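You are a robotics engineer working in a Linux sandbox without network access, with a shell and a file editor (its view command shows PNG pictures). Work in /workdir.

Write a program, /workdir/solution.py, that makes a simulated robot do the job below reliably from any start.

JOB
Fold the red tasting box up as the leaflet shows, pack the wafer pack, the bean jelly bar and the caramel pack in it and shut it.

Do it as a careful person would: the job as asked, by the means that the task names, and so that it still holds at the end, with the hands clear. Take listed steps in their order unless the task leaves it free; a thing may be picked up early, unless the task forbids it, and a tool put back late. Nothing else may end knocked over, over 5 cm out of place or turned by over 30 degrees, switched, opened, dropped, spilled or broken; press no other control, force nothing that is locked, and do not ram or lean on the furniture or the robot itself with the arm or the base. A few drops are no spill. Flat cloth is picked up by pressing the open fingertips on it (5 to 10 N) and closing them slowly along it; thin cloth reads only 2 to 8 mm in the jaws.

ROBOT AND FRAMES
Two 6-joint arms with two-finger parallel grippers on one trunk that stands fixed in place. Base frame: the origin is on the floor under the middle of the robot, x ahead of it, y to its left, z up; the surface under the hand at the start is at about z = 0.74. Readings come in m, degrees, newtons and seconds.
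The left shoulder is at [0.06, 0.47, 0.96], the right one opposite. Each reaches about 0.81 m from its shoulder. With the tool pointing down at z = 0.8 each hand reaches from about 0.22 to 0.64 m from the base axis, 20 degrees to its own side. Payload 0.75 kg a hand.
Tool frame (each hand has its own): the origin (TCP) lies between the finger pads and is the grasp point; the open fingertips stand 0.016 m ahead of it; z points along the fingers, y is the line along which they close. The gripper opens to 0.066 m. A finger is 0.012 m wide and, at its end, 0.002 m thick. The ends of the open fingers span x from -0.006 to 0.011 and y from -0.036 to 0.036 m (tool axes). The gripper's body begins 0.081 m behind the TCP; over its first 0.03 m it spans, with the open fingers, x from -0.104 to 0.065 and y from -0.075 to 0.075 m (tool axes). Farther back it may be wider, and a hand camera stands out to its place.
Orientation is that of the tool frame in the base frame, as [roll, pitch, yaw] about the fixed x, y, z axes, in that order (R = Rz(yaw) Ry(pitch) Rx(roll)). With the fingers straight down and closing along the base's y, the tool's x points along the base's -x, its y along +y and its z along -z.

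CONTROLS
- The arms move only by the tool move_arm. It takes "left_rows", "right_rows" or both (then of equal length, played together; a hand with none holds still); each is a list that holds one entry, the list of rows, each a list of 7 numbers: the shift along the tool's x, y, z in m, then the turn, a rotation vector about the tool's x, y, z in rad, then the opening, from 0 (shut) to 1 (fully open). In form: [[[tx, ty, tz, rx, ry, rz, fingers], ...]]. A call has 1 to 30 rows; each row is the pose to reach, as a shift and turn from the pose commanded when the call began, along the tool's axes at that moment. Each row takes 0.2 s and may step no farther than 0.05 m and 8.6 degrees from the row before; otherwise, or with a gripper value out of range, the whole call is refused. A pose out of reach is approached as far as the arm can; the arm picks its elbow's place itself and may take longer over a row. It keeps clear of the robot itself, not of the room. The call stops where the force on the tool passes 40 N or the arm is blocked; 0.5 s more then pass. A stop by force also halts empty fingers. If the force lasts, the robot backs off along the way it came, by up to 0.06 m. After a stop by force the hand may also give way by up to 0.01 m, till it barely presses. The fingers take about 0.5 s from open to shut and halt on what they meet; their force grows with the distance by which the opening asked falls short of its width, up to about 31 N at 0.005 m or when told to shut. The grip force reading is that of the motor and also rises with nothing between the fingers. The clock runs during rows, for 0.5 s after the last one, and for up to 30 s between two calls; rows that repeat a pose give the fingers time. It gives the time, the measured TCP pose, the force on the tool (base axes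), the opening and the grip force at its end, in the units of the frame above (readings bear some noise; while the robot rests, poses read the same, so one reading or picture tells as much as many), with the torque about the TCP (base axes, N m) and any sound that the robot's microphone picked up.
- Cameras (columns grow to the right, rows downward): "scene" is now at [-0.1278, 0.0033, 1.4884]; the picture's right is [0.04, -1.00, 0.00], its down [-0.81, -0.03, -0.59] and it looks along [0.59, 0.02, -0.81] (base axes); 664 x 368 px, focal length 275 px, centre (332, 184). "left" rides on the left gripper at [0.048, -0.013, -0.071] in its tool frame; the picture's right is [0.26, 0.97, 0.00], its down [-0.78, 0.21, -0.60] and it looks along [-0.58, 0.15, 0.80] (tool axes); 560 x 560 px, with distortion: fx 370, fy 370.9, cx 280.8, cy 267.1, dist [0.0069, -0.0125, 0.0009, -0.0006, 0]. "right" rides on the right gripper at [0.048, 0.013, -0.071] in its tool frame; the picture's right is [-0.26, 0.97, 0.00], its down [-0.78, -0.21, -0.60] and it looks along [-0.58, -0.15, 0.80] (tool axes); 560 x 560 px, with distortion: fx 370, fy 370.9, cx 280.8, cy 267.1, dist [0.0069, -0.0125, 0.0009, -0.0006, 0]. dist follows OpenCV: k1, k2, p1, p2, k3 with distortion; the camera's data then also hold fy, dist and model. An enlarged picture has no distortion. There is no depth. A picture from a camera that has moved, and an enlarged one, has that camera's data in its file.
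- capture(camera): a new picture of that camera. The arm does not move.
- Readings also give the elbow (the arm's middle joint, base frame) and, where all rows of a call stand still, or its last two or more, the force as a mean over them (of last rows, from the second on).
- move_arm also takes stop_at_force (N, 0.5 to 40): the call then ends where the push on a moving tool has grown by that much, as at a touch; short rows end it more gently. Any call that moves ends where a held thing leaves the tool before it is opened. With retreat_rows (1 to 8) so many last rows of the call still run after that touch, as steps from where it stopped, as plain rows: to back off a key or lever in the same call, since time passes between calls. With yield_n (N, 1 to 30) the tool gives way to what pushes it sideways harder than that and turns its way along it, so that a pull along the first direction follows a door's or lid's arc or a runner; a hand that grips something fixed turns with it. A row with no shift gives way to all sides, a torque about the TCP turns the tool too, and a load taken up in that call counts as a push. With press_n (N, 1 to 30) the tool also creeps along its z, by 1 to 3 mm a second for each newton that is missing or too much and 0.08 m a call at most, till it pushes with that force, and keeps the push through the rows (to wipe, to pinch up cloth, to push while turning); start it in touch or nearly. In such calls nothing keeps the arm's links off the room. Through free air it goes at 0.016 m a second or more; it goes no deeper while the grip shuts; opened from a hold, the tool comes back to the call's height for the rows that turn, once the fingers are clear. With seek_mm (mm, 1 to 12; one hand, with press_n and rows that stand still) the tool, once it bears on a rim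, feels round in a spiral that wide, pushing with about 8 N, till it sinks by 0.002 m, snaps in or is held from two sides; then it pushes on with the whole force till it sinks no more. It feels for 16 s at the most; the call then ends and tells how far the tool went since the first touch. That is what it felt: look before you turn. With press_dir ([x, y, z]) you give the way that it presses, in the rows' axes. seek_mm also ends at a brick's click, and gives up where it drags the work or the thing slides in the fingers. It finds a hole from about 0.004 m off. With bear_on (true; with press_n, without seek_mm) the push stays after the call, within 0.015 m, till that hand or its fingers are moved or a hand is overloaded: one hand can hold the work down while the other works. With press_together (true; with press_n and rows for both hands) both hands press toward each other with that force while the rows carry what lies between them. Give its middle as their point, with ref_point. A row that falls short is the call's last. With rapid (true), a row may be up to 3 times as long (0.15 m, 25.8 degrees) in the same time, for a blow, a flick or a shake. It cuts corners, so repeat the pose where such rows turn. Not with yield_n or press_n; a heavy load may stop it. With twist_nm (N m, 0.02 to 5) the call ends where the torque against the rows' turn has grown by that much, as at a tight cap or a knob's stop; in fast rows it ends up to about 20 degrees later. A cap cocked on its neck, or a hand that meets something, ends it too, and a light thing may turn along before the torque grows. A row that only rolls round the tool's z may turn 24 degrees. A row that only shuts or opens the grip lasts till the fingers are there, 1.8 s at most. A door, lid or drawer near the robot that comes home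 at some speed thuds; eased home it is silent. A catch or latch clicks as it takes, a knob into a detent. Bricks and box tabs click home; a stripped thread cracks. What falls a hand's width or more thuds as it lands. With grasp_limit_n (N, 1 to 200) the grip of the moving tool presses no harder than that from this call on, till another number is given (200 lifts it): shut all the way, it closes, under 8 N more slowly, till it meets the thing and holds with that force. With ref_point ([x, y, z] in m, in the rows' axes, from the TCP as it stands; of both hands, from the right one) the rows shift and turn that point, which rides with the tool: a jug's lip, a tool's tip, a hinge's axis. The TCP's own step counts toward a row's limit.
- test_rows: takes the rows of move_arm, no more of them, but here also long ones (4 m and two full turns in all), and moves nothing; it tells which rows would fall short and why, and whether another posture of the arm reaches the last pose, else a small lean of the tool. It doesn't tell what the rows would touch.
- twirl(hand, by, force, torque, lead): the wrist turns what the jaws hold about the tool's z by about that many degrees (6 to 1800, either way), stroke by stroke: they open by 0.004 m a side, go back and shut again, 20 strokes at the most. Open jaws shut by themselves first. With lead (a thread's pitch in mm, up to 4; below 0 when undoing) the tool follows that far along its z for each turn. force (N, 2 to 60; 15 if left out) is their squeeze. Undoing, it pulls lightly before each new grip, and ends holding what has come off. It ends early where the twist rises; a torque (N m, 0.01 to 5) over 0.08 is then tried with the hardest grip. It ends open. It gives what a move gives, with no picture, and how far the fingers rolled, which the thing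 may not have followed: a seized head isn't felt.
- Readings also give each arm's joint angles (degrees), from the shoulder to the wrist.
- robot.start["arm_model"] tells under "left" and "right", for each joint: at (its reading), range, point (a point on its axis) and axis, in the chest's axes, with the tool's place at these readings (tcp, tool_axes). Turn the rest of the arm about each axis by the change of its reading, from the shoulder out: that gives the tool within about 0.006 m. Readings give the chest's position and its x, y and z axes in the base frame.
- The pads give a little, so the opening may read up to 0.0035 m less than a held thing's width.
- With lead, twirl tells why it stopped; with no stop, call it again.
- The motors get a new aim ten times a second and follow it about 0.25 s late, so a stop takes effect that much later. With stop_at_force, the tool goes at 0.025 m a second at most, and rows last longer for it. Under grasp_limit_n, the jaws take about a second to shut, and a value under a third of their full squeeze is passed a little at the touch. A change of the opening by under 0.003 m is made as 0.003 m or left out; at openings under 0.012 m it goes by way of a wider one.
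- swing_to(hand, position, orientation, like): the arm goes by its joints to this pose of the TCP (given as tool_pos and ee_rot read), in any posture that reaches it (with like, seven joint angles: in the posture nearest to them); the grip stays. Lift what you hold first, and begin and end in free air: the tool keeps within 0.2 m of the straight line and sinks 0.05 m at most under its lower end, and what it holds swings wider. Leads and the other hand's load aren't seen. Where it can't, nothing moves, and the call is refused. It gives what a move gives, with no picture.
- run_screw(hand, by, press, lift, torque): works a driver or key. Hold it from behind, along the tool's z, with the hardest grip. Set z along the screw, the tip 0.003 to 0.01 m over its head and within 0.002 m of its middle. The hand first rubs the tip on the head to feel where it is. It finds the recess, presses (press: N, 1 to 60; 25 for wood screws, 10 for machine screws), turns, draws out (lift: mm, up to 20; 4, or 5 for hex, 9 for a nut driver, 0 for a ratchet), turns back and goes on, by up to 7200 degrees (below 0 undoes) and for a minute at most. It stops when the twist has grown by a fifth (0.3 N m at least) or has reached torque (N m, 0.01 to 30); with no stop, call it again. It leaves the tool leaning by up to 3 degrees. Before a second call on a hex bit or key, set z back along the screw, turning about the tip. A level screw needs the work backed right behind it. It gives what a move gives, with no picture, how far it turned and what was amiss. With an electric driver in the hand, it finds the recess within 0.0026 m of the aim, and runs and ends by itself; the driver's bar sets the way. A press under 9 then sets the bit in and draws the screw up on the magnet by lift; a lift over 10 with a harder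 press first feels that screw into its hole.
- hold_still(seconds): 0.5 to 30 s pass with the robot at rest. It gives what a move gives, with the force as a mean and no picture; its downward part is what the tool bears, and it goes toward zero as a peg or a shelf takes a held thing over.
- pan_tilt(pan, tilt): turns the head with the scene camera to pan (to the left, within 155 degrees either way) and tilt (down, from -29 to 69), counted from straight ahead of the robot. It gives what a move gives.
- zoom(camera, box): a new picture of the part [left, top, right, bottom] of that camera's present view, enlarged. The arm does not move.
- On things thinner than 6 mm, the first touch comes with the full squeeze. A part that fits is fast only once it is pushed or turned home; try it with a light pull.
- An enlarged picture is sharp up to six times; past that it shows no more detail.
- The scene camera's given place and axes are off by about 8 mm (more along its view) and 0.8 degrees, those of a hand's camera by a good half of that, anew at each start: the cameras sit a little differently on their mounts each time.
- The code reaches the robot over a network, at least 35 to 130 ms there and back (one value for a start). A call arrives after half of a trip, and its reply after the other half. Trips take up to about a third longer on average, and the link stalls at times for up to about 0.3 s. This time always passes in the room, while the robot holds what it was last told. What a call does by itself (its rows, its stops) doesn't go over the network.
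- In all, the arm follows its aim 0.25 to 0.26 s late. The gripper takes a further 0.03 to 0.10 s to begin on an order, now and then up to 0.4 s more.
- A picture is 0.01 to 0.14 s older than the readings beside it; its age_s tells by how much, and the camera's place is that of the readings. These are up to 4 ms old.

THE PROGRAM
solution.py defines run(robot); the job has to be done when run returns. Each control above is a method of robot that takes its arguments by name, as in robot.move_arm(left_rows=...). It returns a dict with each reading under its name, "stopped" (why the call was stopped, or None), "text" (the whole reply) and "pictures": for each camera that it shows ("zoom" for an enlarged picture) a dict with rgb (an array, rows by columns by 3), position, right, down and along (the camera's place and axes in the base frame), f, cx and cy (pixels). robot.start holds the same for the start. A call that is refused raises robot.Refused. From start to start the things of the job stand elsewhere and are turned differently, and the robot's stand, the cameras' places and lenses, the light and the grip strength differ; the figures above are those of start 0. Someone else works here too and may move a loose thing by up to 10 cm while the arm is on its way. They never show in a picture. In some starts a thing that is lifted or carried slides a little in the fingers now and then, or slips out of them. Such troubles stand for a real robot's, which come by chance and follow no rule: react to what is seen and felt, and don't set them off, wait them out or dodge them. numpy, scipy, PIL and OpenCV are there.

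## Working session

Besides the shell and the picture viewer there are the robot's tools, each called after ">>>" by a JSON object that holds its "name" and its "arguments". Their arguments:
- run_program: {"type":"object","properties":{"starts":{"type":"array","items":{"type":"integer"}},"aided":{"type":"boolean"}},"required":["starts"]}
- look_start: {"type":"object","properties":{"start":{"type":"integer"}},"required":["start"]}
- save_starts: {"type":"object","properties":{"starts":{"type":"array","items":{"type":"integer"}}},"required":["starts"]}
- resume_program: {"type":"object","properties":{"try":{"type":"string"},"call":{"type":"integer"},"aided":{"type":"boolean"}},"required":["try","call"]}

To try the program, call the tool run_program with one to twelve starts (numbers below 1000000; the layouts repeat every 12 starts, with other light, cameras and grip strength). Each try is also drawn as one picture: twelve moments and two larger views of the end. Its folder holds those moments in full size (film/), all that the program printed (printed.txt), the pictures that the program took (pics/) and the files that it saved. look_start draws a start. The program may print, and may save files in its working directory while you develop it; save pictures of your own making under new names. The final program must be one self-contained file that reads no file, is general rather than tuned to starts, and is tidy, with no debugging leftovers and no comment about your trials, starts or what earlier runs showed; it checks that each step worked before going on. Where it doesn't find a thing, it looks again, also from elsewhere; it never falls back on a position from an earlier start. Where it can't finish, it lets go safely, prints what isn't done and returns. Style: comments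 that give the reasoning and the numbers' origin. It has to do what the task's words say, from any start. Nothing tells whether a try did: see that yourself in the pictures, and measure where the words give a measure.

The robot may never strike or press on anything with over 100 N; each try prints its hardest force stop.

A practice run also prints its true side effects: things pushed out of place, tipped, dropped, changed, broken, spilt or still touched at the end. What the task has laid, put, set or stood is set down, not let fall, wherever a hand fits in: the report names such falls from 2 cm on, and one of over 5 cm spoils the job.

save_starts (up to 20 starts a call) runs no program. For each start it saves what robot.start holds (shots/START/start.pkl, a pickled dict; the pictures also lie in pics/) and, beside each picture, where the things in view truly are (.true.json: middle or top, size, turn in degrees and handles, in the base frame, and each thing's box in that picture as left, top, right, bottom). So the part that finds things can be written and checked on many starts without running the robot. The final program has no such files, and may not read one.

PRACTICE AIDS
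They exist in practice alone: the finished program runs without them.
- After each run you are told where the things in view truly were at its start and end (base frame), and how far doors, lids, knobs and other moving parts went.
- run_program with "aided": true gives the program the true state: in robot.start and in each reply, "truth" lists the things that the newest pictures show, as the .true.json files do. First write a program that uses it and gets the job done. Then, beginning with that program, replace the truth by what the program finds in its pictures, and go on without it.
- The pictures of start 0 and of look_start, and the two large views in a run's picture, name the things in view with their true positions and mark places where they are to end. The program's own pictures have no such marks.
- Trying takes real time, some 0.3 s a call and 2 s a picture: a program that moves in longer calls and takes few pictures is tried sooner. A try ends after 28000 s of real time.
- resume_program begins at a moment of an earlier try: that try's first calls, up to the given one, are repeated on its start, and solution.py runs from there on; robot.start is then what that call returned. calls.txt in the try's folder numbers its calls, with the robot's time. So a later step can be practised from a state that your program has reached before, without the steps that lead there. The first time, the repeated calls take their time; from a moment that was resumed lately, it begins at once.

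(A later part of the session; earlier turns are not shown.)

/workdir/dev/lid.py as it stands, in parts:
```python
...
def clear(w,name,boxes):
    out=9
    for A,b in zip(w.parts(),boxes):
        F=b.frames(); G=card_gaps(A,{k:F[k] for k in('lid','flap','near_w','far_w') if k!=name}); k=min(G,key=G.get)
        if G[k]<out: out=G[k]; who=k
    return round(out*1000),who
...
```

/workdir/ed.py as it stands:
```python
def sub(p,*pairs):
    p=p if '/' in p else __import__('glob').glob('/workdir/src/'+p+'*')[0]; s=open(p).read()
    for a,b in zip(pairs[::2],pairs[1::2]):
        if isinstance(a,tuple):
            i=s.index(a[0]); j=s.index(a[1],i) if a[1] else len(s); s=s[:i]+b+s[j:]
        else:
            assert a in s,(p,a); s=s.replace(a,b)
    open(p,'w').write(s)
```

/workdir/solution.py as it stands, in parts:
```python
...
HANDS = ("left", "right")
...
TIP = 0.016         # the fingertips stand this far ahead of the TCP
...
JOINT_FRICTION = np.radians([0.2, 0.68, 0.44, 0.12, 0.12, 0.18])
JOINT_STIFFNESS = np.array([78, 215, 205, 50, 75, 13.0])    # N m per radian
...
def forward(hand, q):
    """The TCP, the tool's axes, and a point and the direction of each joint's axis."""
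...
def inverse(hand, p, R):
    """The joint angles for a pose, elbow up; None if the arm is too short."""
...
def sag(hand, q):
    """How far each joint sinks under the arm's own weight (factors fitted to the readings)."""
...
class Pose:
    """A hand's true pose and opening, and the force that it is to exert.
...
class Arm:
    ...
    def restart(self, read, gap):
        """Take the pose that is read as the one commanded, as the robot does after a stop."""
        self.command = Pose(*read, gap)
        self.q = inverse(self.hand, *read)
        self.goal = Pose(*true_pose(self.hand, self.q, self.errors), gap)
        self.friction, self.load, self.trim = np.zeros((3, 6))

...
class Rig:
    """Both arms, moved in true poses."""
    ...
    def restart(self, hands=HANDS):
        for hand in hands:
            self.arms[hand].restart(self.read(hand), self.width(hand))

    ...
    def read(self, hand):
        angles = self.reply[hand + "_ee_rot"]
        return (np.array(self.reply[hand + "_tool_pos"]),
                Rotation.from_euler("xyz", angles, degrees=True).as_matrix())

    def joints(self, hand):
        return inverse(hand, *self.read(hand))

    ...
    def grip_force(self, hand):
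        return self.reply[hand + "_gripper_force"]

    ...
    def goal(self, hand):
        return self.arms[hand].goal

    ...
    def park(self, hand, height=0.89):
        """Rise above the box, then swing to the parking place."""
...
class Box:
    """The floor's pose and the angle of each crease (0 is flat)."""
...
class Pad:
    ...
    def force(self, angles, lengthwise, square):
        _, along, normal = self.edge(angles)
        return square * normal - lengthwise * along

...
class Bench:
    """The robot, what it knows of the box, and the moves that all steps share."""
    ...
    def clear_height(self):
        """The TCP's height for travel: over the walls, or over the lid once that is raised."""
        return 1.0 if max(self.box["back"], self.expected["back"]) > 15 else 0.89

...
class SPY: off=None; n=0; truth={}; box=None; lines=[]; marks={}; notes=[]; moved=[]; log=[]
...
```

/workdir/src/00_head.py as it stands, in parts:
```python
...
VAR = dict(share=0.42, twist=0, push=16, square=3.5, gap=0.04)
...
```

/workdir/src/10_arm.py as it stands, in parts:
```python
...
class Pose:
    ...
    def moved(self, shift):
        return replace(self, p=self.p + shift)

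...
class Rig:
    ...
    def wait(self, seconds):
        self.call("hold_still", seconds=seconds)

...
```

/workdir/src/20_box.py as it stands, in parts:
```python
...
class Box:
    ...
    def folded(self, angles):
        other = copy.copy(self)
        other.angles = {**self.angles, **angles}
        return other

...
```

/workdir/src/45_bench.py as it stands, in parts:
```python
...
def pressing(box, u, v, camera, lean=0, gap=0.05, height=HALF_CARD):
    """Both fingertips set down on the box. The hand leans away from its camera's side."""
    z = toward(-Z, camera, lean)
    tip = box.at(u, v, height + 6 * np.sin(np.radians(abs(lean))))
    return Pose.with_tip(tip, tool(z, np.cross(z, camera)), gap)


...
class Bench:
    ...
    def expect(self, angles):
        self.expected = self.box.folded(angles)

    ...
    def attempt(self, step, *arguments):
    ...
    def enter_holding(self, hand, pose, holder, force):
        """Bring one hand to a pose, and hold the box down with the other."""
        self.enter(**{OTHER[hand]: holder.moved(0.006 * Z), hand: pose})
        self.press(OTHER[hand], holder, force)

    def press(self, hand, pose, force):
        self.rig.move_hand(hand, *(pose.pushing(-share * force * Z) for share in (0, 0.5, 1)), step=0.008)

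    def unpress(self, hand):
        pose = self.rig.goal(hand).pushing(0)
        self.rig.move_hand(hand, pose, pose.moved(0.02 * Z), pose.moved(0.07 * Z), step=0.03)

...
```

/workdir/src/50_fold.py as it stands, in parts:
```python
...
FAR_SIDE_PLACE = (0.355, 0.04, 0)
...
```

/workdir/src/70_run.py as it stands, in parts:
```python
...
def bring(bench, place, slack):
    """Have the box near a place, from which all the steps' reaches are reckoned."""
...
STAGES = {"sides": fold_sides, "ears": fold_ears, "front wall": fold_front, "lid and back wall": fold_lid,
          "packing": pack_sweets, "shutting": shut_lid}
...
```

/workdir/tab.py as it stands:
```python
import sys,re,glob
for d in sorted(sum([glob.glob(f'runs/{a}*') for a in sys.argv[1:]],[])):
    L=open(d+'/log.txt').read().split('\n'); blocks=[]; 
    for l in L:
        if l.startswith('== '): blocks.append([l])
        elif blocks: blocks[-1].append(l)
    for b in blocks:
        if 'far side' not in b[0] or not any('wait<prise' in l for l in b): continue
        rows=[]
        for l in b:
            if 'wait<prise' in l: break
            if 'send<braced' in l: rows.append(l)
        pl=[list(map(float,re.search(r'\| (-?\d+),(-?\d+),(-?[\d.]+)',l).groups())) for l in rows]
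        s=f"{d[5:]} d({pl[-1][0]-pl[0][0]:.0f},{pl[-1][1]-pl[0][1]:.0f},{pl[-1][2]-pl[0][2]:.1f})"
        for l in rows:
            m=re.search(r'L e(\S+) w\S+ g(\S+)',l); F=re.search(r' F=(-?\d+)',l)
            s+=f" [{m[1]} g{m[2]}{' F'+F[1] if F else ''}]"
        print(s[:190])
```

```bash
cd /workdir && cat > joints.py <<'E'
# python3 joints.py RUN from to hand : commanded minus read joints, replaying the run's own program without vision
import sys,pickle,io,contextlib
run_,lo,hi,hand=sys.argv[1],int(sys.argv[2]),int(sys.argv[3]),sys.argv[4]; d='/workdir/runs/'+run_
exec(open(d+'/solution.py').read()); np.set_printoptions(precision=2,suppress=True,linewidth=200,sign=' ',floatmode='fixed')
L=pickle.load(open(d+'/log.pkl','rb')); M=pickle.load(open(d+'/marks.pkl','rb')); n0=max(n for n in M if n<lo)
class R:
    class Refused(Exception): pass
    start=[r for n,c,g,r in L if n<=n0 and 'left_tool_pos' in r][-1]
    def __getattr__(s,name):
        def f(**k):
            n,c,g,r=L[SPY.n]; assert c==name,(n,c,name); return r
        return f
rig=Rig(R()); SPY.n=n0; m=M[n0]; rig.clicks=m['clicks']
for h in HANDS: rig.arms[h].errors=np.array(m['errors'][h])
rig.restart()
for h in HANDS: rig.arms[h].goal=Pose(**L[n0-1][2][h])
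class E:
    box_view=None
    def has_moved(s,*a): rig.call('zoom'); return False
b=Bench(rig,E(),Box(*m['place'],m['angles'])); _c=Rig.call
def call(r,c,**k):
    out=_c(r,c,**k)
    if SPY.n>=lo and c!='zoom':
        a=r.arms[hand]; q=r.joints(hand); qc=inverse(hand,a.command.p,a.command.R); p,Rr,pts,ax=forward(hand,q); tip=p+TIP*Rr[:,2]+a.goal.side*a.goal.gap/2*Rr[:,1]
        tau=(qc-q+sag(hand,q))*JOINT_STIFFNESS
        print(SPY.n,'lag',np.degrees(a.q-q),'tau',tau,'fr',(a.friction/JOINT_FRICTION)[:5].round(1),'Fff',a.goal.force.round(1),'read',np.array(r.reply[hand+'_contact_force']).round(0))
        if SPY.n==lo: print('J',np.cross(ax,tip-pts)[:5].round(2).tolist(),'q',np.degrees(q).round(0))
    if SPY.n>=hi: sys.exit()
    return out
Rig.call=call
line=[l for l in open(d+'/log.txt').read().split('\n')]; i=[k for k,l in enumerate(line) if l.startswith(f'{n0+1} ')][0]
head=[l for l in line[:i+1] if l.startswith('== ')][-1]; name,args=head[3:].split(' ',1)
globals()[name](b,*eval(args))
E
python3 joints.py 055_start5 175 182 left; python3 joints.py 055_start4 118 122 right
```

```text
175 lag [-0.13  0.17  0.21 -0.24 -0.46  0.05] tau [-0.39  3.21  2.32 -0.31 -0.76  0.05] fr [-0.80  1.00  1.00 -1.00 -1.00] Fff [ 0.00  0.00  0.00] read [ 1.00 -1.00  4.00]
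J [[0.39, 0.44, -0.0], [-0.16, 0.12, -0.59], [-0.26, 0.2, -0.31], [0.09, 0.15, -0.04], [-0.19, 0.1, -0.03]] q [ -37.00   54.00   59.00  -19.00   63.00 -119.00]
176 lag [-0.01  0.15 -0.43  0.53  0.19 -0.06] tau [-6.85  8.11  7.02 -1.03  2.62 -0.02] fr [-1.00  0.70  1.00 -1.00  1.00] Fff [-16.00  -0.10  -4.00] read [ 15.00   3.00  11.00]
177 lag [-0.33 -0.53 -0.80  0.50 -0.32  0.04] tau [-7.39 -0.46  5.14 -0.96  1.51 -0.03] fr [-1.00 -1.00  1.00  1.00 -1.00] Fff [-16.30  -0.10  -1.60] read [25.00 -4.00 -4.00]
178 lag [-0.23 -0.41 -0.96  0.21 -0.10  0.40] tau [-7.48 -0.98  3.34 -1.46  1.80  0.09] fr [-1.00 -1.00  0.50 -0.60 -1.00] Fff [-16.90  -0.10   0.10] read [23.00 -2.00 -5.00]
179 lag [-0.24 -0.37 -0.98  0.19 -0.11  0.51] tau [-7.71 -1.70  2.12 -1.61  1.81  0.14] fr [-1.00 -1.00  0.00 -1.00 -0.90] Fff [-17.40  -0.10   1.80] read [24.00 -3.00 -5.00]
180 lag [-0.18 -0.16 -0.91  0.13 -0.39  0.57] tau [-7.82 -1.76  1.29 -1.73  1.45  0.18] fr [-1.00 -1.00 -0.50 -1.00 -0.90] Fff [-17.90  -0.10   3.40] read [21.00 -0.00 -6.00]
181 lag [-0.22  0.18 -1.29  0.41 -0.26  0.24] tau [-8.77 -0.20  2.83 -1.46  1.99  0.05] fr [-1.00 -1.00  1.00  1.00 -1.00] Fff [-20.20  -0.10   3.50] read [21.00  2.00 -4.00]
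182 lag [-0.12  0.35 -1.34  0.08 -0.40  0.48] tau [-8.64  0.46  2.66 -1.75  1.80  0.10] fr [-1.00 -1.00  1.00  1.00 -1.00] Fff [-20.20  -0.10   3.50] read [19.00  4.00 -4.00]
118 lag [ 0.00  0.05 -0.14 -0.25 -0.05  0.11] tau [ 0.28  2.73  1.06 -0.11 -0.23 -0.02] fr [ 1.00  1.00  1.00  1.00 -1.00] Fff [ 0.00  0.00  0.00] read [ 1.00  1.00  3.00]
J [[-0.48, 0.22, 0.0], [-0.1, -0.18, -0.53], [-0.19, -0.34, -0.29], [-0.11, 0.09, 0.03], [-0.12, -0.18, -0.04]] q [  61.00   42.00   85.00    7.00   38.00  151.00]
119 lag [ 0.12  0.02  0.09  1.04  0.18 -0.51] tau [-7.74  0.49 -3.97 -1.22 -1.88 -0.07] fr [-1.00 -0.10 -1.00 -1.00 -1.00] Fff [16.00  0.50 -4.00] read [-22.00 -11.00   3.00]
120 lag [-0.09 -0.19 -0.04  1.06  0.72 -0.40] tau [-8.18  1.27 -5.27 -1.03 -1.49 -0.07] fr [-1.00  1.00 -1.00  1.00  1.00] Fff [16.30  0.50 -1.60] read [-24.00 -12.00   3.00]
121 lag [-0.07 -0.30  0.20  0.94  0.38 -0.18] tau [-8.05  1.69 -3.95 -1.22 -1.97 -0.02] fr [-1.00  1.00 -1.00  1.00  1.00] Fff [16.10  0.50 -3.20] read [-23.00  -8.00   3.00]
122 lag [ 0.04 -0.37  0.29  0.68  0.33 -0.09] tau [-7.90  1.45 -3.64 -1.45 -2.04 -0.00] fr [-1.00  1.00 -1.00  1.00  1.00] Fff [16.10  0.50 -3.20] read [-19.00  -4.00   5.00]
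```

```bash
cd /workdir && cat > jall.py <<'E'
# replay a whole run without vision; dump per call: hand, q goal, q read, q command, friction state, force, caller
import sys,pickle,io,contextlib
run_=sys.argv[1]; d='/workdir/runs/'+run_
exec(open(d+'/solution.py').read())
L=pickle.load(open(d+'/log.pkl','rb')); M=pickle.load(open(d+'/marks.pkl','rb')); OUT=[]
class R:
    class Refused(Exception): pass
    def __getattr__(s,name):
        def f(**k):
            n,c,g,r=L[SPY.n]; assert c==name,(n,c,name); return r
        return f
class E:
    box_view=None
    def has_moved(s,*a): s.rig.call('zoom'); return False
_c=Rig.call
def call(r,c,**k):
    out=_c(r,c,**k)
    for h in HANDS:
        if h+'_rows' in k or k.get('hand')==h:
            a=r.arms[h]; OUT.append(dict(n=SPY.n,hand=h,goal=a.q.copy(),q=r.joints(h),cmd=inverse(h,a.command.p,a.command.R),fr=a.friction/JOINT_FRICTION,F=a.goal.force,who=SPY.lines[-1].split()[1],step=name,sag=sag(h,r.joints(h)),load=a.load.copy(),g=r.grip_force(h)))
    return out
Rig.call=call
line=open(d+'/log.txt').read().split('\n')
for i,l in enumerate(line):
    if not l.startswith('== '): continue
    name,args=l[3:].split(' ',1); n0=int(line[i+1].split()[0])-1
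    if name=='put_in' or n0 not in M: continue
    R.start=[r for n,c,g,r in L if n<=n0 and 'left_tool_pos' in r][-1]
    rig=Rig(R()); SPY.n=n0; m=M[n0]; rig.clicks=m['clicks']
    for h in HANDS: rig.arms[h].errors=np.array(m['errors'][h])
    rig.restart()
    for h in HANDS: rig.arms[h].goal=Pose(**L[n0-1][2][h])
    e=E(); e.rig=rig; b=Bench(rig,e,Box(*m['place'],m['angles']))
    try:
        globals()[name](b,*eval(args))
        for h in HANDS: rig.park(h,b.clear_height())
    except (AssertionError,Hitch,IndexError) as x: pass
pickle.dump(OUT,open(d+'/joints.pkl','wb')); print(run_,len(OUT))
E
for s in 0 1 2 3 4 5; do python3 jall.py 055_start$s; done; for s in 0 5 7; do python3 jall.py 054_start$s; done
cat > jfit.py <<'E'
import pickle,glob,numpy as np
np.set_printoptions(precision=2,suppress=True,linewidth=200)
D=[dict(r,run=f.split('/')[1]) for f in sorted(glob.glob('runs/05[45]*/joints.pkl')) for r in pickle.load(open(f,'rb'))]
D=[r for r in D if r['who'] in('send<enter','send<park','send<unpress') and not np.any(r['F']) and r['cmd'] is not None]
for j in range(6):
    S=[r for r in D if abs(r['fr'][j])>0.99]; s=np.array([r['fr'][j] for r in S]); g=np.degrees([r['sag'][j] for r in S]); y=np.degrees([r['cmd'][j]-r['q'][j]+r['sag'][j] for r in S])
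    ok=np.abs(y)<3; A=np.c_[s,s*np.abs(g),np.ones(len(s)),g][ok]; c=np.linalg.lstsq(A,y[ok],rcond=None)[0]; e=y[ok]-A@c
    A0=A[:,[0,2]]; c0=np.linalg.lstsq(A0,y[ok],rcond=None)[0]
    print('J',j+1,len(S),'c',c,'rms %.2f'%e.std(),'plain',c0,'rms %.2f'%(y[ok]-A0@c0).std(),'sag',np.percentile(g,[5,50,95]))
    key=np.array([r['run'][-1]+r['hand'][0] for r in S])[ok]
    print('    ',' '.join(f"{k}:{np.linalg.lstsq(A0[key==k],y[ok][key==k],rcond=None)[0][0]:.2f}" for k in sorted(set(key))))
E
python3 jfit.py
```

```text
055_start0 366
055_start1 449
055_start2 408
055_start3 305
055_start4 317
055_start5 381
054_start0 425
054_start5 633
054_start7 457
J 1 659 c [ 0.23  0.   -0.01  0.  ] rms 0.15 plain [ 0.23 -0.01] rms 0.15 sag [0. 0. 0.]
     0l:0.27 0r:0.27 1l:0.22 1r:0.31 2l:0.17 2r:0.21 3l:0.11 3r:0.14 4l:0.29 4r:0.27 5l:0.25 5r:0.19 7l:0.17 7r:0.20
J 2 956 c [ 0.16  0.52  0.09 -0.03] rms 0.20 plain [0.79 0.05] rms 0.21 sag [0.95 1.23 1.44]
     0l:0.78 0r:0.83 1l:0.71 1r:0.82 2l:0.80 2r:0.82 3l:0.77 3r:0.80 4l:0.82 4r:0.75 5l:0.75 5r:0.81 7l:0.81 7r:0.76
J 3 892 c [ 0.39  0.11 -0.3   0.41] rms 0.34 plain [ 0.43 -0.13] rms 0.34 sag [0.33 0.41 0.44]
     0l:0.41 0r:0.41 1l:0.48 1r:0.47 2l:0.38 2r:0.45 3l:0.37 3r:0.47 4l:0.52 4r:0.35 5l:0.43 5r:0.42 7l:0.42 7r:0.57
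J 4 904 c [ 0.14  0.26  0.01 -0.16] rms 0.27 plain [0.16 0.01] rms 0.28 sag [-0.13  0.03  0.17]
     0l:0.07 0r:0.27 1l:0.08 1r:0.24 2l:0.11 2r:0.38 3l:0.17 3r:0.29 4l:0.07 4r:0.18 5l:0.09 5r:0.27 7l:0.12 7r:0.21
J 5 956 c [ 0.2  -0.57  0.01  0.44] rms 0.27 plain [0.17 0.03] rms 0.27 sag [-0.05  0.05  0.12]
     0l:0.19 0r:0.12 1l:0.25 1r:0.15 2l:0.23 2r:0.18 3l:0.11 3r:0.18 4l:0.22 4r:0.25 5l:0.22 5r:0.10 7l:0.14 7r:0.15
J 6 883 c [ 0.31 -0.16 -0.01  0.45] rms 0.34 plain [ 0.31 -0.01] rms 0.34 sag [-0.02 -0.    0.01]
     0l:0.27 0r:0.44 1l:0.18 1r:0.34 2l:0.26 2r:0.57 3l:0.35 3r:0.50 4l:0.10 4r:0.26 5l:0.22 5r:0.41 7l:0.26 7r:0.37
```

```bash
cd /workdir && grep -E "^##|press|F=" runs/056_start2/log.txt | grep -vE "braced|send<(un)?press R" | cut -c1-110 | head -30
```

```text
## 5 >449,100,-0.0  off -2.9,+1.3,-0.3
## 15 shift>375,49,-1.0 
## 25 shift>361,41,-0.5 
## 44 fold_side>360,43,1.0 
## 63 fold_side>359,44,1.9 
75 wait<prise | 361,44,3.2 F=18
## 82 fold_side>359,46,3.1 F=5
86 send<press L e-2,2,0 w20.7 g0.7 F15 | 362,44,3.2 F=1
87 send<unpress L e-2,1,-4 w20.1 g0.2 F5 | 362,43,3.1 F=4
## 90 flatten>359,45,2.9 
101 wait<prise | 362,45,4.1 F=28
## 108 fold_side>358,47,3.9 F=11
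112 send<press L e-1,2,0 w20.7 g1.3 F21 | 362,44,4.1 F=5 bk=2
113 send<unpress L e3,-1,-5 w20.4 g0.0 F5 | 364,43,3.8 F=9 bk=-0
## 116 flatten>361,44,3.6 
## 132 fold_side>362,44,4.0 F=12
136 send<press L e0,1,0 w19.7 g0.1 F14 | 364,42,4.2 F=6 bk=2
137 send<unpress L e-3,0,-4 w19.7 g0.0 F5 | 363,43,4.2 F=11 bk=0
## 140 flatten>360,44,4.0 
149 wait<prise | 364,42,4.1 F=39
## 156 fold_side>361,44,4.0 F=16
160 send<press L e1,0,0 w19.4 g0.1 F12 | 364,42,4.2 F=8 bk=2
161 send<unpress L e-1,-1,-4 w20.1 g0.1 F7 | 363,42,4.1 F=15 bk=-0
## 164 flatten>360,44,4.0 
```

```bash
cd /workdir && python3 - <<'E'
from ed import sub
sub('10','''JOINT_FRICTION = np.radians([0.2, 0.68, 0.44, 0.12, 0.12, 0.18])
''','''JOINT_FRICTION = np.radians([0.22, 0.16, 0.43, 0.15, 0.16, 0.25])
FRICTION_PER_SAG = np.array([0, 0.52, 0, 0, 0, 0])          # the shoulder's grows with its load
''',
'''        for change in (2 * (load - self.load), 4 * (q - self.q)):
            self.friction = np.clip(self.friction + change, -JOINT_FRICTION, JOINT_FRICTION)
        self.q, self.load, self.goal = q, load, pose
        command = q - sag(self.hand, q) + self.friction + self.trim + load''',
'''        sinking = sag(self.hand, q)
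        most = JOINT_FRICTION + FRICTION_PER_SAG * np.abs(sinking)
        for change in (2 * (load - self.load), 4 * (q - self.q)):
            self.friction = np.clip(self.friction + change, -most, most)
        self.q, self.load, self.goal = q, load, pose
        command = q - sinking + self.friction + self.trim + load''')
sub('50','''        square += np.clip(6 * (goal - share - 0.15), 0, 2.5)
        goal = max(goal, share + 0.35)''','''        square += np.clip(8 * (goal - share - 0.1), 0, 3)
        goal = max(goal + 0.1, share + 0.3)''','rig.wait(4)\n    rest','rig.wait(VAR["wait"])\n    rest','{side: 24}, 0.5)','{side: 24}, VAR["turn"])')
sub('00','gap=0.04)','gap=0.04, turn=0.5, wait=4)')
E
cat > dev/x1.py <<'E'
BASE=dict(VAR,wait=0.5)
TRIALS=[dict(),dict(turn=0,square=4.5),dict(square=5.5,twist=1),dict(turn=0,square=5.5,twist=1,offset=18),dict(square=4.5,twist=1,offset=18),dict(turn=1,square=4.5,twist=1)]
def flatten(bench):
    V=bench.box.R[:,1]; p=pressing(bench.box,125,40,-V,15,0.02); bench.enter_holding('left',p.moved(0.03*Z),pressing(bench.box,-35,0,V,33,0.04),15)
    bench.press('left',p,10); bench.rig.wait(12); bench.unpress('left'); bench.unpress('right')
def trials(bench):
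    for t in TRIALS:
        VAR.clear(); VAR.update(BASE); VAR.update(t)
        bring(bench,FAR_SIDE_PLACE,0.016)
        bench.attempt(fold_side,'far side')
        if bench.box['far side']>1:
            bench.expect({'far side':0}); bench.attempt(flatten)
        bench.box=bench.expected=bench.box.folded({'far side':0})
STAGES.clear(); STAGES['trials']=trials
def note(*a): SPY.lines.append('## '+' '.join(map(str,a)))
E
./mk2 cal.py x1.py
```

```text
1843 lines
```

>>> {"name": "run_program", "arguments": {"starts": [5,4,2], "aided": true}}

```text
start 5: the program ran to its end; ended at 392 s after 207 calls; force stops 0; side effects: none; picture: runs/057_start5/film.png
truly, at the start (base frame, m): red tasting box middle [0.399, 0.015, 0.741], turned -6.0 degrees; wafer pack middle [0.604, -0.246, 0.75], turned 32.0 degrees; red tasting box inside top [0.399, 0.017, 0.743], turned -6.0 degrees; bean jelly bar middle [0.367, -0.227, 0.75], turned -24.0 degrees; caramel pack middle [0.348, 0.454, 0.749], turned -6.0 degrees; red tasting box inner wall middle [0.383, -0.146, 0.741], turned to 0.0 degrees (shut 90.0, open 0.0); red tasting box wall top middle [0.385, -0.118, 0.741], turned to -0.0 degrees (shut 90.0, open 0.0); red tasting box front wall middle [0.388, -0.091, 0.741], turned to -0.0 degrees (shut 90.0, open 0.0); red tasting box left front ear middle [0.273, -0.08, 0.741], turned to -0.0 degrees (shut 90.0, open 0.0); red tasting box right front ear middle [0.504, -0.104, 0.741], turned to -0.0 degrees (shut 90.0, open 0.0); red tasting box left back ear middle [0.295, 0.132, 0.741], turned to 0.0 degrees (shut 90.0, open 0.0); red tasting box back wall middle [0.41, 0.121, 0.741], turned to -0.0 degrees (shut 90.0, open 0.0); red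 tasting box left lid wing middle [0.316, 0.235, 0.741], turned to 0.0 degrees (shut 90.0, open 0.0); red tasting box lid middle [0.421, 0.221, 0.741], turned to 0.0 degrees (shut 90.0, open 0.0); red tasting box left side middle [0.284, 0.027, 0.741], turned to 0.0 degrees (shut 90.0, open 0.0); red tasting box right side middle [0.515, 0.003, 0.741], turned to 0.0 degrees (shut 90.0, open 0.0)
truly, at the end (base frame, m): red tasting box middle [0.353, 0.041, 0.741], turned 2.0 degrees; wafer pack middle [0.604, -0.246, 0.75], turned 32.0 degrees; red tasting box inside top [0.353, 0.043, 0.743], turned 2.0 degrees; bean jelly bar middle [0.367, -0.227, 0.75], turned -24.0 degrees; caramel pack middle [0.348, 0.454, 0.749], turned -6.0 degrees; short divider middle [0.307, -0.47, 0.762], turned -90.0 degrees; short divider middle [0.343, -0.47, 0.762], turned -90.0 degrees; short divider middle [0.379, -0.47, 0.762], turned -90.0 degrees; short divider stand middle [0.343, -0.47, 0.748], turned -90.0 degrees; red tasting box lid flap middle [0.341, 0.344, 0.742], turned to 0.1 degrees (shut 90.0, open 0.0); clear cover middle [0.52, -0.47, 0.775], turned -90.0 degrees; red tasting box lid middle [0.345, 0.248, 0.742], turned to -0.1 degrees (shut 90.0, open 0.0); red tasting box left lid wing middle [0.239, 0.247, 0.742], turned to 0.1 degrees (shut 90.0, open 0.0); red tasting box right lid wing middle [0.45, 0.256, 0.742], turned to 0.1 degrees (shut 90.0, open 0.0); long divider middle [0.317, -0.76, 0.762], turned -90.0 degrees; long divider middle [0.353, -0.76, 0.762], turned -90.0 degrees
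truly, parts that move: red tasting box inner wall turns from 90 (shut) to 0 (open) degrees: 0 at the start, 0 to 0.1 on the way, 0.1 at the end; red tasting box wall top turns from 90 (shut) to 0 (open) degrees: -0 at the start, -0.1 to -0 on the way, -0.1 at the end; red tasting box front wall turns from 90 (shut) to 0 (open) degrees: -0 at the start, -0 to 0.1 on the way, 0 at the end; red tasting box left front ear turns from 90 (shut) to 0 (open) degrees: -0 at the start, -0 to -0 on the way, -0 at the end; red tasting box right front ear turns from 90 (shut) to 0 (open) degrees: -0 at the start, -0 to 0.1 on the way, 0.1 at the end; red tasting box left back ear turns from 90 (shut) to 0 (open) degrees: 0 at the start, 0 to 0.2 on the way, 0.2 at the end; red tasting box back wall turns from 90 (shut) to 0 (open) degrees: -0 at the start, -0.1 to 0.1 on the way, 0 at the end; red tasting box left lid wing turns from 90 (shut) to 0 (open) degrees: 0 at the start, 0 to 0.1 on the way, 0.1 at the end
The box is folded, packed and shut.

start 4: the program ran to its end; ended at 430 s after 238 calls; force stops 0; side effects: none; picture: runs/057_start4/film.png
truly, at the start (base frame, m): red tasting box middle [0.427, 0.09, 0.741], turned 20.0 degrees; wafer pack middle [0.466, -0.214, 0.75], turned 3.0 degrees; red tasting box inside top [0.426, 0.092, 0.743], turned 20.0 degrees; bean jelly bar middle [0.321, -0.263, 0.75], turned 3.0 degrees; caramel pack middle [0.577, 0.488, 0.749], turned 0.0 degrees; red tasting box left back ear middle [0.282, 0.15, 0.741], turned to 0.0 degrees (shut 90.0, open 0.0); red tasting box back wall middle [0.391, 0.19, 0.741], turned to -0.0 degrees (shut 90.0, open 0.0); red tasting box left side middle [0.318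, 0.051, 0.741], turned to 0.0 degrees (shut 90.0, open 0.0); red tasting box left lid wing middle [0.256, 0.252, 0.741], turned to 0.0 degrees (shut 90.0, open 0.0); red tasting box lid middle [0.357, 0.285, 0.741], turned to 0.0 degrees (shut 90.0, open 0.0); red tasting box left front ear middle [0.354, -0.05, 0.741], turned to -0.0 degrees (shut 90.0, open 0.0); red tasting box right back ear middle [0.5, 0.229, 0.741], turned to 0.0 degrees (shut 90.0, open 0.0); red tasting box right lid wing middle [0.455, 0.324, 0.741], turned to 0.0 degrees (shut 90.0, open 0.0); red tasting box lid flap middle [0.324, 0.376, 0.741], turned to 0.0 degrees (shut 90.0, open 0.0); red tasting box right side middle [0.536, 0.129, 0.741], turned to 0.0 degrees (shut 90.0, open 0.0); red tasting box front wall middle [0.463, -0.01, 0.741], turned to -0.0 degrees (shut 90.0, open 0.0)
truly, at the end (base frame, m): red tasting box middle [0.359, 0.038, 0.741], turned 3.0 degrees; wafer pack middle [0.466, -0.214, 0.75], turned 3.0 degrees; red tasting box inside top [0.359, 0.039, 0.743], turned 3.0 degrees; bean jelly bar middle [0.321, -0.263, 0.75], turned 3.0 degrees; caramel pack middle [0.577, 0.488, 0.749], turned 0.0 degrees; short divider middle [0.307, -0.47, 0.762], turned -90.0 degrees; short divider middle [0.343, -0.47, 0.762], turned -90.0 degrees; short divider middle [0.379, -0.47, 0.762], turned -90.0 degrees; short divider stand middle [0.343, -0.47, 0.748], turned -90.0 degrees; red tasting box lid flap middle [0.343, 0.341, 0.742], turned to 0.2 degrees (shut 90.0, open 0.0); clear cover middle [0.52, -0.47, 0.775], turned -90.0 degrees; red tasting box lid middle [0.348, 0.245, 0.741], turned to -0.0 degrees (shut 90.0, open 0.0); red tasting box left lid wing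 middle [0.242, 0.242, 0.742], turned to 0.3 degrees (shut 90.0, open 0.0); red tasting box right lid wing middle [0.453, 0.254, 0.742], turned to 0.1 degrees (shut 90.0, open 0.0); long divider middle [0.317, -0.76, 0.762], turned -90.0 degrees; long divider middle [0.353, -0.76, 0.762], turned -90.0 degrees
truly, parts that move: red tasting box left back ear turns from 90 (shut) to 0 (open) degrees: 0 at the start, 0 to 0.2 on the way, 0.2 at the end; red tasting box back wall turns from 90 (shut) to 0 (open) degrees: -0 at the start, -0 to 0.1 on the way, 0 at the end; red tasting box left side turns from 90 (shut) to 0 (open) degrees: 0 at the start, 0 to 0.4 on the way, 0.4 at the end; red tasting box left lid wing turns from 90 (shut) to 0 (open) degrees: 0 at the start, 0 to 0.3 on the way, 0.3 at the end; red tasting box lid turns from 90 (shut) to 0 (open) degrees: 0 at the start, -0.1 to 0 on the way, -0 at the end; red tasting box left front ear turns from 90 (shut) to 0 (open) degrees: -0 at the start, -0 to -0 on the way, 0 at the end; red tasting box right back ear turns from 90 (shut) to 0 (open) degrees: 0 at the start, 0 to 0.5 on the way, 0.5 at the end; red tasting box right lid wing turns from 90 (shut) to 0 (open) degrees: 0 at the start, 0 to 0.2 on the way, 0.1 at the end
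The box is folded, packed and shut.

start 2: the program ran to its end; ended at 404 s after 211 calls; force stops 0; side effects: none; picture: runs/057_start2/film.png
truly, at the start (base frame, m): red tasting box middle [0.452, 0.098, 0.741], turned 0.0 degrees; wafer pack middle [0.537, -0.266, 0.75], turned 5.0 degrees; red tasting box inside top [0.452, 0.1, 0.743], turned 0.0 degrees; bean jelly bar middle [0.379, -0.227, 0.75], turned -17.0 degrees; caramel pack middle [0.451, 0.53, 0.749], turned 34.0 degrees; red tasting box left back ear middle [0.336, 0.204, 0.741], turned to 0.0 degrees (shut 90.0, open 0.0); red tasting box left front ear middle [0.336, -0.009, 0.741], turned to -0.0 degrees (shut 90.0, open 0.0); red tasting box inner wall middle [0.452, -0.063, 0.741], turned to 0.0 degrees (shut 90.0, open 0.0); red tasting box back wall middle [0.452, 0.205, 0.741], turned to -0.0 degrees (shut 90.0, open 0.0); red tasting box wall top middle [0.452, -0.036, 0.741], turned to -0.0 degrees (shut 90.0, open 0.0); red tasting box left lid wing middle [0.346, 0.309, 0.741], turned to 0.0 degrees (shut 90.0, open 0.0); red tasting box front wall middle [0.452, -0.008, 0.741], turned to -0.0 degrees (shut 90.0, open 0.0); red tasting box left side middle [0.336, 0.098, 0.741], turned to 0.0 degrees (shut 90.0, open 0.0); red tasting box lid middle [0.451, 0.306, 0.741], turned to 0.0 degrees (shut 90.0, open 0.0); red tasting box right back ear middle [0.568, 0.204, 0.741], turned to 0.0 degrees (shut 90.0, open 0.0); red tasting box lid flap middle [0.451, 0.402, 0.741], turned to 0.0 degrees (shut 90.0, open 0.0)
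truly, at the end (base frame, m): red tasting box middle [0.358, 0.046, 0.741], turned 4.0 degrees; wafer pack middle [0.537, -0.266, 0.75], turned 5.0 degrees; red tasting box inside top [0.358, 0.047, 0.743], turned 4.0 degrees; bean jelly bar middle [0.379, -0.227, 0.75], turned -17.0 degrees; caramel pack middle [0.451, 0.53, 0.749], turned 34.0 degrees; short divider middle [0.307, -0.47, 0.762], turned -90.0 degrees; short divider middle [0.343, -0.47, 0.762], turned -90.0 degrees; short divider middle [0.379, -0.47, 0.762], turned -90.0 degrees; short divider stand middle [0.343, -0.47, 0.748], turned -90.0 degrees; red tasting box lid flap middle [0.339, 0.349, 0.742], turned to 0.1 degrees (shut 90.0, open 0.0); clear cover middle [0.52, -0.47, 0.775], turned -90.0 degrees; red tasting box lid middle [0.345, 0.253, 0.742], turned to -0.1 degrees (shut 90.0, open 0.0); red tasting box left lid wing middle [0.239, 0.249, 0.742], turned to 0.1 degrees (shut 90.0, open 0.0); red tasting box right lid wing middle [0.451, 0.262, 0.742], turned to 0.1 degrees (shut 90.0, open 0.0); long divider middle [0.317, -0.76, 0.762], turned -90.0 degrees; long divider middle [0.353, -0.76, 0.762], turned -90.0 degrees
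truly, parts that move: red tasting box left back ear turns from 90 (shut) to 0 (open) degrees: 0 at the start, 0 to 0.2 on the way, 0.2 at the end; red tasting box left front ear turns from 90 (shut) to 0 (open) degrees: -0 at the start, -0 to 0.1 on the way, 0 at the end; red tasting box inner wall turns from 90 (shut) to 0 (open) degrees: 0 at the start, 0 to 0.1 on the way, 0 at the end; red tasting box back wall turns from 90 (shut) to 0 (open) degrees: -0 at the start, -0.1 to 0.1 on the way, 0 at the end; red tasting box wall top turns from 90 (shut) to 0 (open) degrees: -0 at the start, -0.1 to -0 on the way, -0.1 at the end; red tasting box left lid wing turns from 90 (shut) to 0 (open) degrees: 0 at the start, 0 to 0.1 on the way, 0.1 at the end; red tasting box front wall turns from 90 (shut) to 0 (open) degrees: -0 at the start, -0 to 0.1 on the way, 0.1 at the end; red tasting box left side turns from 90 (shut) to 0 (open) degrees: 0 at the start, 0 to 0.3 on the way, 0.3 at the end
The box is folded, packed and shut.
```

```bash
cd /workdir && python3 tab.py 057 | sed 's/_start//'; grep -h -E "^##" runs/057_start5/log.txt | cut -c1-60 | tr '\n' ';'
```

```text
0572 d(-2,2,1.4) [-2,1,1 g7.5] [-4,6,-5 g7.7 F11] [-4,6,-5 g8.0 F13] [-4,6,-5 g7.2 F16] [-3,6,-4 g6.9 F19] [-4,6,-3 g7.0 F23]
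0572 d(-1,0,0.4) [-2,0,2 g7.3] [-4,1,-1 g7.9 F20] [-4,1,-1 g7.0 F24] [-4,1,-2 g7.6 F28]
0572 d(0,1,0.5) [-3,0,1 g7.9] [-3,2,-1 g6.4 F21] [-4,2,-1 g8.2 F25] [-4,2,-1 g8.2 F30]
0572 d(-1,0,0.2) [-3,1,1 g8.7] [-5,2,2 g6.8 F25] [-5,1,0 g6.9 F31]
0572 d(-1,1,0.4) [-2,0,1 g6.3] [-4,2,-1 g7.7 F22] [-4,2,-1 g7.4 F26]
0572 d(-2,1,0.9) [-2,0,1 g6.7] [-4,2,-2 g6.8 F21] [-4,2,-2 g7.2 F24] [-3,2,-2 g6.3 F28]
0574 d(-2,3,1.5) [-3,1,1 g7.3] [-4,6,-5 g7.7 F11] [-4,7,-5 g7.8 F13] [-4,7,-4 g7.4 F17] [-5,7,-2 g7.3 F22]
0574 d(-1,0,0.4) [-4,0,1 g7.2] [-5,1,0 g6.5 F21] [-6,1,0 g6.9 F28]
0574 d(-1,0,0.8) [-3,1,1 g7.3] [-5,3,-1 g7.1 F22] [-4,3,-1 g7.3 F28]
0574 d(-1,0,0.1) [-3,0,1 g7.0] [-5,1,1 g7.0 F24] [-5,1,1 g6.9 F31]
0574 d(0,1,0.4) [-2,0,1 g6.7] [-4,1,1 g6.1 F24] [-5,1,-1 g8.2 F30]
0574 d(-1,1,0.7) [-4,1,1 g7.8] [-4,4,-1 g6.9 F22] [-4,3,-2 g6.9 F27]
0575 d(-2,1,1.3) [-2,2,0 g7.8] [-3,6,-4 g7.8 F13] [-3,6,-4 g8.0 F16] [-4,6,-3 g7.6 F20] [-3,6,-3 g7.4 F22]
0575 d(0,1,0.2) [-2,0,0 g7.0] [-4,0,1 g7.0 F24] [-4,0,0 g6.8 F32]
0575 d(-1,1,0.7) [-2,0,0 g6.9] [-4,2,-1 g6.5 F24] [-4,2,-2 g7.0 F29]
0575 d(0,1,0.2) [-2,3,0 g8.1] [-4,3,0 g6.4 F25] [-6,3,1 g7.0 F34]
0575 d(0,0,0.2) [-2,1,0 g7.0] [-3,1,0 g6.6 F25] [-3,2,-1 g7.1 F32]
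0575 d(-1,1,1.0) [-3,1,0 g7.9] [-5,4,-1 g6.8 F24] [-4,4,-2 g6.6 F30]
## 5 >403,21,-5.5  off +3.2,+6.2,+0.4;## 15 shift>371,39,-1.9 ;## 25 shift>361,38,-0.7 ;## 43 fold_side>359,41,0.6 F=6;## 57 flatten>359,41,0.6 ;## 73 fold_side>359,42,0.8 F=15;## 87 flatten>359,42,0.8 F=7;## 103 fold_side>358,43,1.5 F=12;## 117 flatten>358,43,1.4 F=7;## 133 fold_side>358,44,1.7 F=16;## 147 flatten>358,45,1.6 F=8;## 163 fold_side>358,46,1.9 F=14;## 177 flatten>358,46,1.9 F=7;## 193 fold_side>356,47,2.8 F=12;## 207 flatten>356,47,2.8 F=8;
```

```bash
cd /workdir; sed -n '/^310 /,/^411 /p' runs/055_start3/log.txt | grep -vE "park|swing|window|cpu" | cut -c1-190; echo; sed -n '/^408 /,/^446 /p' runs/055_start1/log.txt | grep -vE "park|swing|window|cpu" | cut -c1-170
```

```text
312 send<enter L e-1,0,0 w20.2 g0.0 F3 R e0,-1,0 w44.8 g0.0 F3 | 375,9,-0.0 
314 send<press L e-2,2,-2 w20.3 g0.1 F27 | 375,9,-0.0 
315 send<braced L e-2,2,-2 w20.3 g0.6 F27 R e0,1,2 w47.3 g8.5 F26 | 375,9,-0.0 
316 send<braced L e-2,2,-2 w20.2 g0.2 F26 R e1,2,-1 w47.2 g7.7 F26 | 375,10,0.1 fr=-0 rim=17 in=20
317 send<braced L e-2,2,-2 w20.2 g0.0 F26 R e0,7,1 w46.6 g6.8 F18 | 375,10,0.1 rim=16 in=42
318 wait<prise | 375,10,0.0 rim=13 in=47
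319 send<braced L e-2,1,-2 w20.2 g0.1 F27 R e-1,0,0 w44.8 g0.0 F11 | 375,10,0.0 rim=2 in=18
320 send<braced L e-2,2,-2 w20.2 g0.1 F26 R e0,5,6 w47.0 g7.0 F23 | 376,10,0.1 in=20
321 send<braced L e-2,2,-2 w20.2 g0.0 F25 R e-2,1,0 w13.7 g1.5 F16 | 376,10,0.2 N=87 nf=90 ff=90 fr=90 rim=16 in=46
322 wait<sweep | 376,10,0.1 
323 send<braced L e-2,2,-2 w20.2 g0.1 F26 R e-1,2,-1 w39.8 g0.0 F6 | 376,10,0.1 nf=87 ff=86 fr=50 rim=5 in=24
324 send<unpress L e3,0,-1 w20.2 g0.1 F5 | 376,9,0.0 
## 329 raise_fron>380,12,0.3 fr=47 rim=15 in=16 ERR rim+10 in-9
== roll_front ()
332 send<enter L e1,1,1 w20.2 g0.0 F3 R e0,-2,0 w52.4 g0.0 F3 | 376,9,0.0 
334 send<press L e0,2,-2 w20.2 g0.2 F21 | 376,9,0.0 
335 send<roll_front R e5,-11,-5 w34.4 g0.1 F13 | 376,10,0.0 fr=66 rim=6 in=51
336 send<roll_front R e6,-9,3 w2.2 g33.5 F21 | 376,10,0.1 nf=90 ff=90 fr=90 rim=-8 in=18
337 send<roll_front R e6,-7,3 w2.0 g32.7 F6 | 376,10,0.1 nf=88 ff=88 fr=77 rim=-11
338 send<roll_front R e6,-5,3 w2.2 g32.8 F17 | 376,10,0.1 nf=90 ff=90 fr=90 rim=-8
339 send<roll_front R e6,-7,3 w2.0 g32.6 F7 | 376,10,0.1 nf=88 ff=88 fr=77 in=15
340 send<roll_front R e6,-5,3 w2.2 g33.2 F18 | 376,10,0.0 nf=90 ff=90 fr=90 rim=-5
341 send<roll_front R e6,-7,3 w1.8 g33.6 F6 | 376,10,0.0 nf=88 ff=88 fr=78 rim=-6 in=12
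342 send<roll_front R e6,-4,4 w2.2 g33.2 F18 | 376,10,0.0 nf=91 ff=91 fr=91 rim=-3 in=16
343 send<roll_front R e7,-7,3 w1.8 g33.3 F5 | 376,10,0.2 nf=88 ff=88 fr=78 rim=-5 in=12
344 send<roll_front R e6,-4,4 w2.2 g33.3 F17 | 377,10,0.2 nf=90 ff=90 fr=90 rim=-4 in=16
345 send<roll_front R e6,-4,4 w2.0 g33.3 F10 | 377,10,0.2 nf=90 ff=90 fr=89 in=13
346 send<release R e3,-5,-3 w25.9 g0.2 F6 | 376,10,0.2 nf=88 ff=88 fr=77 rim=-0 in=31
347 send<unpress L e0,0,-3 w20.2 g0.1 F5 | 376,29,0.3 nf=87 ff=86 fr=58 in=32
## 352 roll_front>380,34,0.5 rim=-10 in=45 ERR rim-10 in+12
== shift ((0.376, 0.015, 0),)
354 send<enter L e-1,0,2 w40.1 g0.0 F3 | 376,32,0.3 
356 send<grip L e1,1,0 w40.1 g0.1 F3 | 376,32,0.3 
357 send<grip L e1,2,-1 w1.8 g33.4 F6 | 377,32,0.3 N=88
358 send<shift L e1,2,-1 w1.8 g32.7 F12 | 373,13,-0.4 
359 send<shift L e1,0,0 w1.8 g32.9 F12 | 373,11,-0.4 
360 send<release L e0,-1,0 w34.7 g0.1 F6 | 373,11,-0.4 
## 363 shift>376,13,-0.2  ERR rim-10 in+11
== roll_front ()
366 send<enter L e0,1,-1 w20.0 g0.0 F5 R e2,0,1 w51.8 g0.0 F4 | 372,11,-0.3 
368 send<press L e-1,3,-1 w20.0 g0.0 F20 | 372,11,-0.3 
369 send<roll_front R e-2,1,0 w34.4 g2.7 F8 | 372,7,-0.5 F=88 nf=90 ff=90 fr=90 rim=13 in=135
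370 send<roll_front R e-3,-5,-7 w19.4 g32.5 F4 | 371,6,-0.4 rim=31 in=131
371 send<roll_front R e-3,-4,-8 w11.9 g33.3 F20 | 371,6,-0.6 rim=54 in=122
372 send<roll_front R e-3,-6,-1 w8.3 g32.8 F21 | 371,6,-0.4 rim=59 in=120 bk=3
373 send<roll_front R e-2,-4,-7 w12.1 g32.6 F18 | 371,6,-0.2 rim=56 bk=0
374 send<roll_front R e-2,-6,-3 w8.3 g33.0 F20 | 371,7,-0.0 rim=60 in=120 bk=2
375 send<roll_front R e-2,-4,-6 w12.1 g33.0 F17 | 371,6,-0.0 rim=56 bk=0
376 send<roll_front R e-2,-6,-2 w8.3 g32.4 F17 | 371,7,-0.0 rim=60 bk=2
377 send<roll_front R e-2,-4,-5 w12.1 g32.8 F17 | 371,6,0.0 rim=56 bk=0
378 send<roll_front R e-2,-6,-2 w8.3 g33.0 F18 | 371,6,-0.0 rim=60 bk=2
379 send<roll_front R e-2,-6,-6 w8.1 g33.0 F10 | 371,6,-0.0 bk=0
380 send<release R e0,-2,-2 w25.7 g0.2 F5 | 371,6,0.0 F=88 nf=88 ff=87 fr=63 rim=34 in=76
381 send<unpress L e-1,-3,-1 w20.0 g0.0 F5 | 371,6,0.0 fr=62
## 386 roll_front>375,8,0.4 rim=60 in=48 ERR rim+27 in-24
== roll_front ()
389 send<enter L e1,2,-1 w20.0 g0.1 F4 R e-1,-1,0 w57.1 g0.0 F4 | 371,6,0.1 
391 send<press L e-1,2,-1 w20.0 g0.1 F20 | 371,6,0.1 
392 send<roll_front R e6,-12,-4 w37.8 g19.1 F14 | 371,6,-0.0 F=87 fr=60 rim=27 in=85
393 send<roll_front R e6,-14,-5 w37.4 g32.3 F16 | 371,6,0.0 fr=61 rim=26
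394 send<roll_front R e6,-7,-2 w37.4 g32.0 F11 | 371,6,0.0 fr=53 rim=19
395 send<roll_front R e6,-5,0 w37.4 g32.7 F14 | 371,6,-0.0 ff=87 fr=67
396 send<roll_front R e6,-5,-1 w37.4 g32.2 F11 | 371,6,-0.0 ff=86 fr=56 rim=16 in=85
397 send<roll_front R e6,-5,0 w37.4 g31.7 F14 | 371,6,-0.0 ff=87 fr=68 rim=18
398 send<roll_front R e6,-5,-1 w37.4 g31.5 F10 | 371,6,-0.0 ff=86 fr=55 rim=16 in=85
399 send<roll_front R e6,-5,-1 w37.4 g31.8 F13 | 371,6,0.0 ff=87 fr=67 rim=19
400 send<roll_front R e6,-5,-1 w37.4 g31.8 F12 | 371,6,0.0 ff=86 fr=55 rim=16
401 send<roll_front R e6,-6,0 w37.4 g31.4 F14 | 371,6,0.0 fr=66 rim=19
402 send<roll_front R e6,-8,-3 w37.4 g31.6 F9 | 371,6,0.0 fr=62 rim=22 bk=0
403 send<release R e5,-4,-8 w37.3 g31.8 F16 | 371,13,-0.1 fr=43 in=86 bk=16
404 send<unpress L e-1,-2,0 w20.0 g0.0 F5 | 371,13,-0.1 fr=46 rim=23 bk=6 lid=3

410 send<enter L e0,0,2 w19.8 g0.0 F4 R e0,-1,0 w45.0 g0.0 F4 | 372,11,-0.4 
412 send<press L e0,2,-2 w19.8 g0.0 F25 | 372,11,-0.4 
413 send<braced L e0,2,-2 w19.8 g0.0 F27 R e0,2,1 w48.2 g7.9 F22 | 372,11,-0.4 
414 send<braced L e0,2,-2 w19.8 g0.1 F23 R e0,2,-3 w48.0 g7.5 F27 | 372,10,-0.3 rim=17 in=17
415 send<braced L e0,2,-2 w19.8 g0.0 F25 R e0,5,-2 w47.7 g7.0 F20 | 372,10,-0.3 in=35
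416 wait<prise | 372,10,-0.3 rim=15 in=40
417 send<braced L e0,2,-2 w19.8 g0.0 F27 R e-1,1,0 w45.4 g0.1 F11 | 372,10,-0.3 rim=2 in=14
418 send<braced L e0,2,-2 w19.8 g0.0 F26 R e0,5,4 w48.2 g7.5 F22 | 372,11,-0.3 in=15
419 send<braced L e0,2,-2 w19.8 g0.1 F27 R e-1,-1,-1 w15.4 g5.6 F18 | 372,11,-0.3 N=87 F=86 nf=90 ff=90 fr=90 rim=18 in=38
420 wait<sweep | 372,11,-0.3 rim=19
421 send<braced L e0,2,-2 w19.8 g0.1 F27 R e-1,1,-1 w40.0 g0.0 F6 | 372,11,-0.3 nf=87 ff=88 fr=50 rim=8 in=19
422 send<unpress L e0,2,-3 w19.8 g0.1 F5 | 372,11,-0.3 
## 427 raise_fron>377,15,0.2 fr=48 rim=16 in=13 ERR rim+8 in-6
== roll_front ()
430 send<enter L e-1,1,1 w19.8 g0.1 F4 R e1,-2,-1 w51.8 g0.1 F5 | 372,11,-0.3 
432 send<press L e-2,2,-2 w19.7 g0.1 F20 | 372,11,-0.3 
433 send<roll_front R e0,-1,2 w34.4 g1.3 F11 | 372,11,-0.3 N=90 F=90 nf=90 ff=90 fr=89 rim=96 in=63
434 send<roll_front R e-1,-1,1 w21.4 g26.0 F13 | 372,9,-0.4 F=89 rim=88 in=74
435 send<roll_front R e0,-1,1 w11.8 g26.2 F14 | 372,9,-0.2 F=88 rim=70 in=109
436 send<roll_front R e0,-3,1 w8.6 g25.7 F20 | 372,9,-0.2 fr=90 rim=78 in=102
437 send<roll_front R e0,0,0 w12.0 g26.5 F16 | 372,9,-0.2 fr=90 rim=72 in=107
438 send<roll_front R e0,-3,1 w8.6 g26.2 F18 | 372,10,-0.2 fr=90 rim=81 in=100 heard: click, click
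439 send<roll_front R e0,-3,-2 w8.3 g26.0 F9 | 372,9,-0.2 bk=0
440 send<release R e1,-1,0 w26.4 g0.1 F6 | 372,9,-0.2 in=99
441 send<unpress L e-1,0,-2 w19.8 g0.0 F5 | 372,9,-0.3 
```

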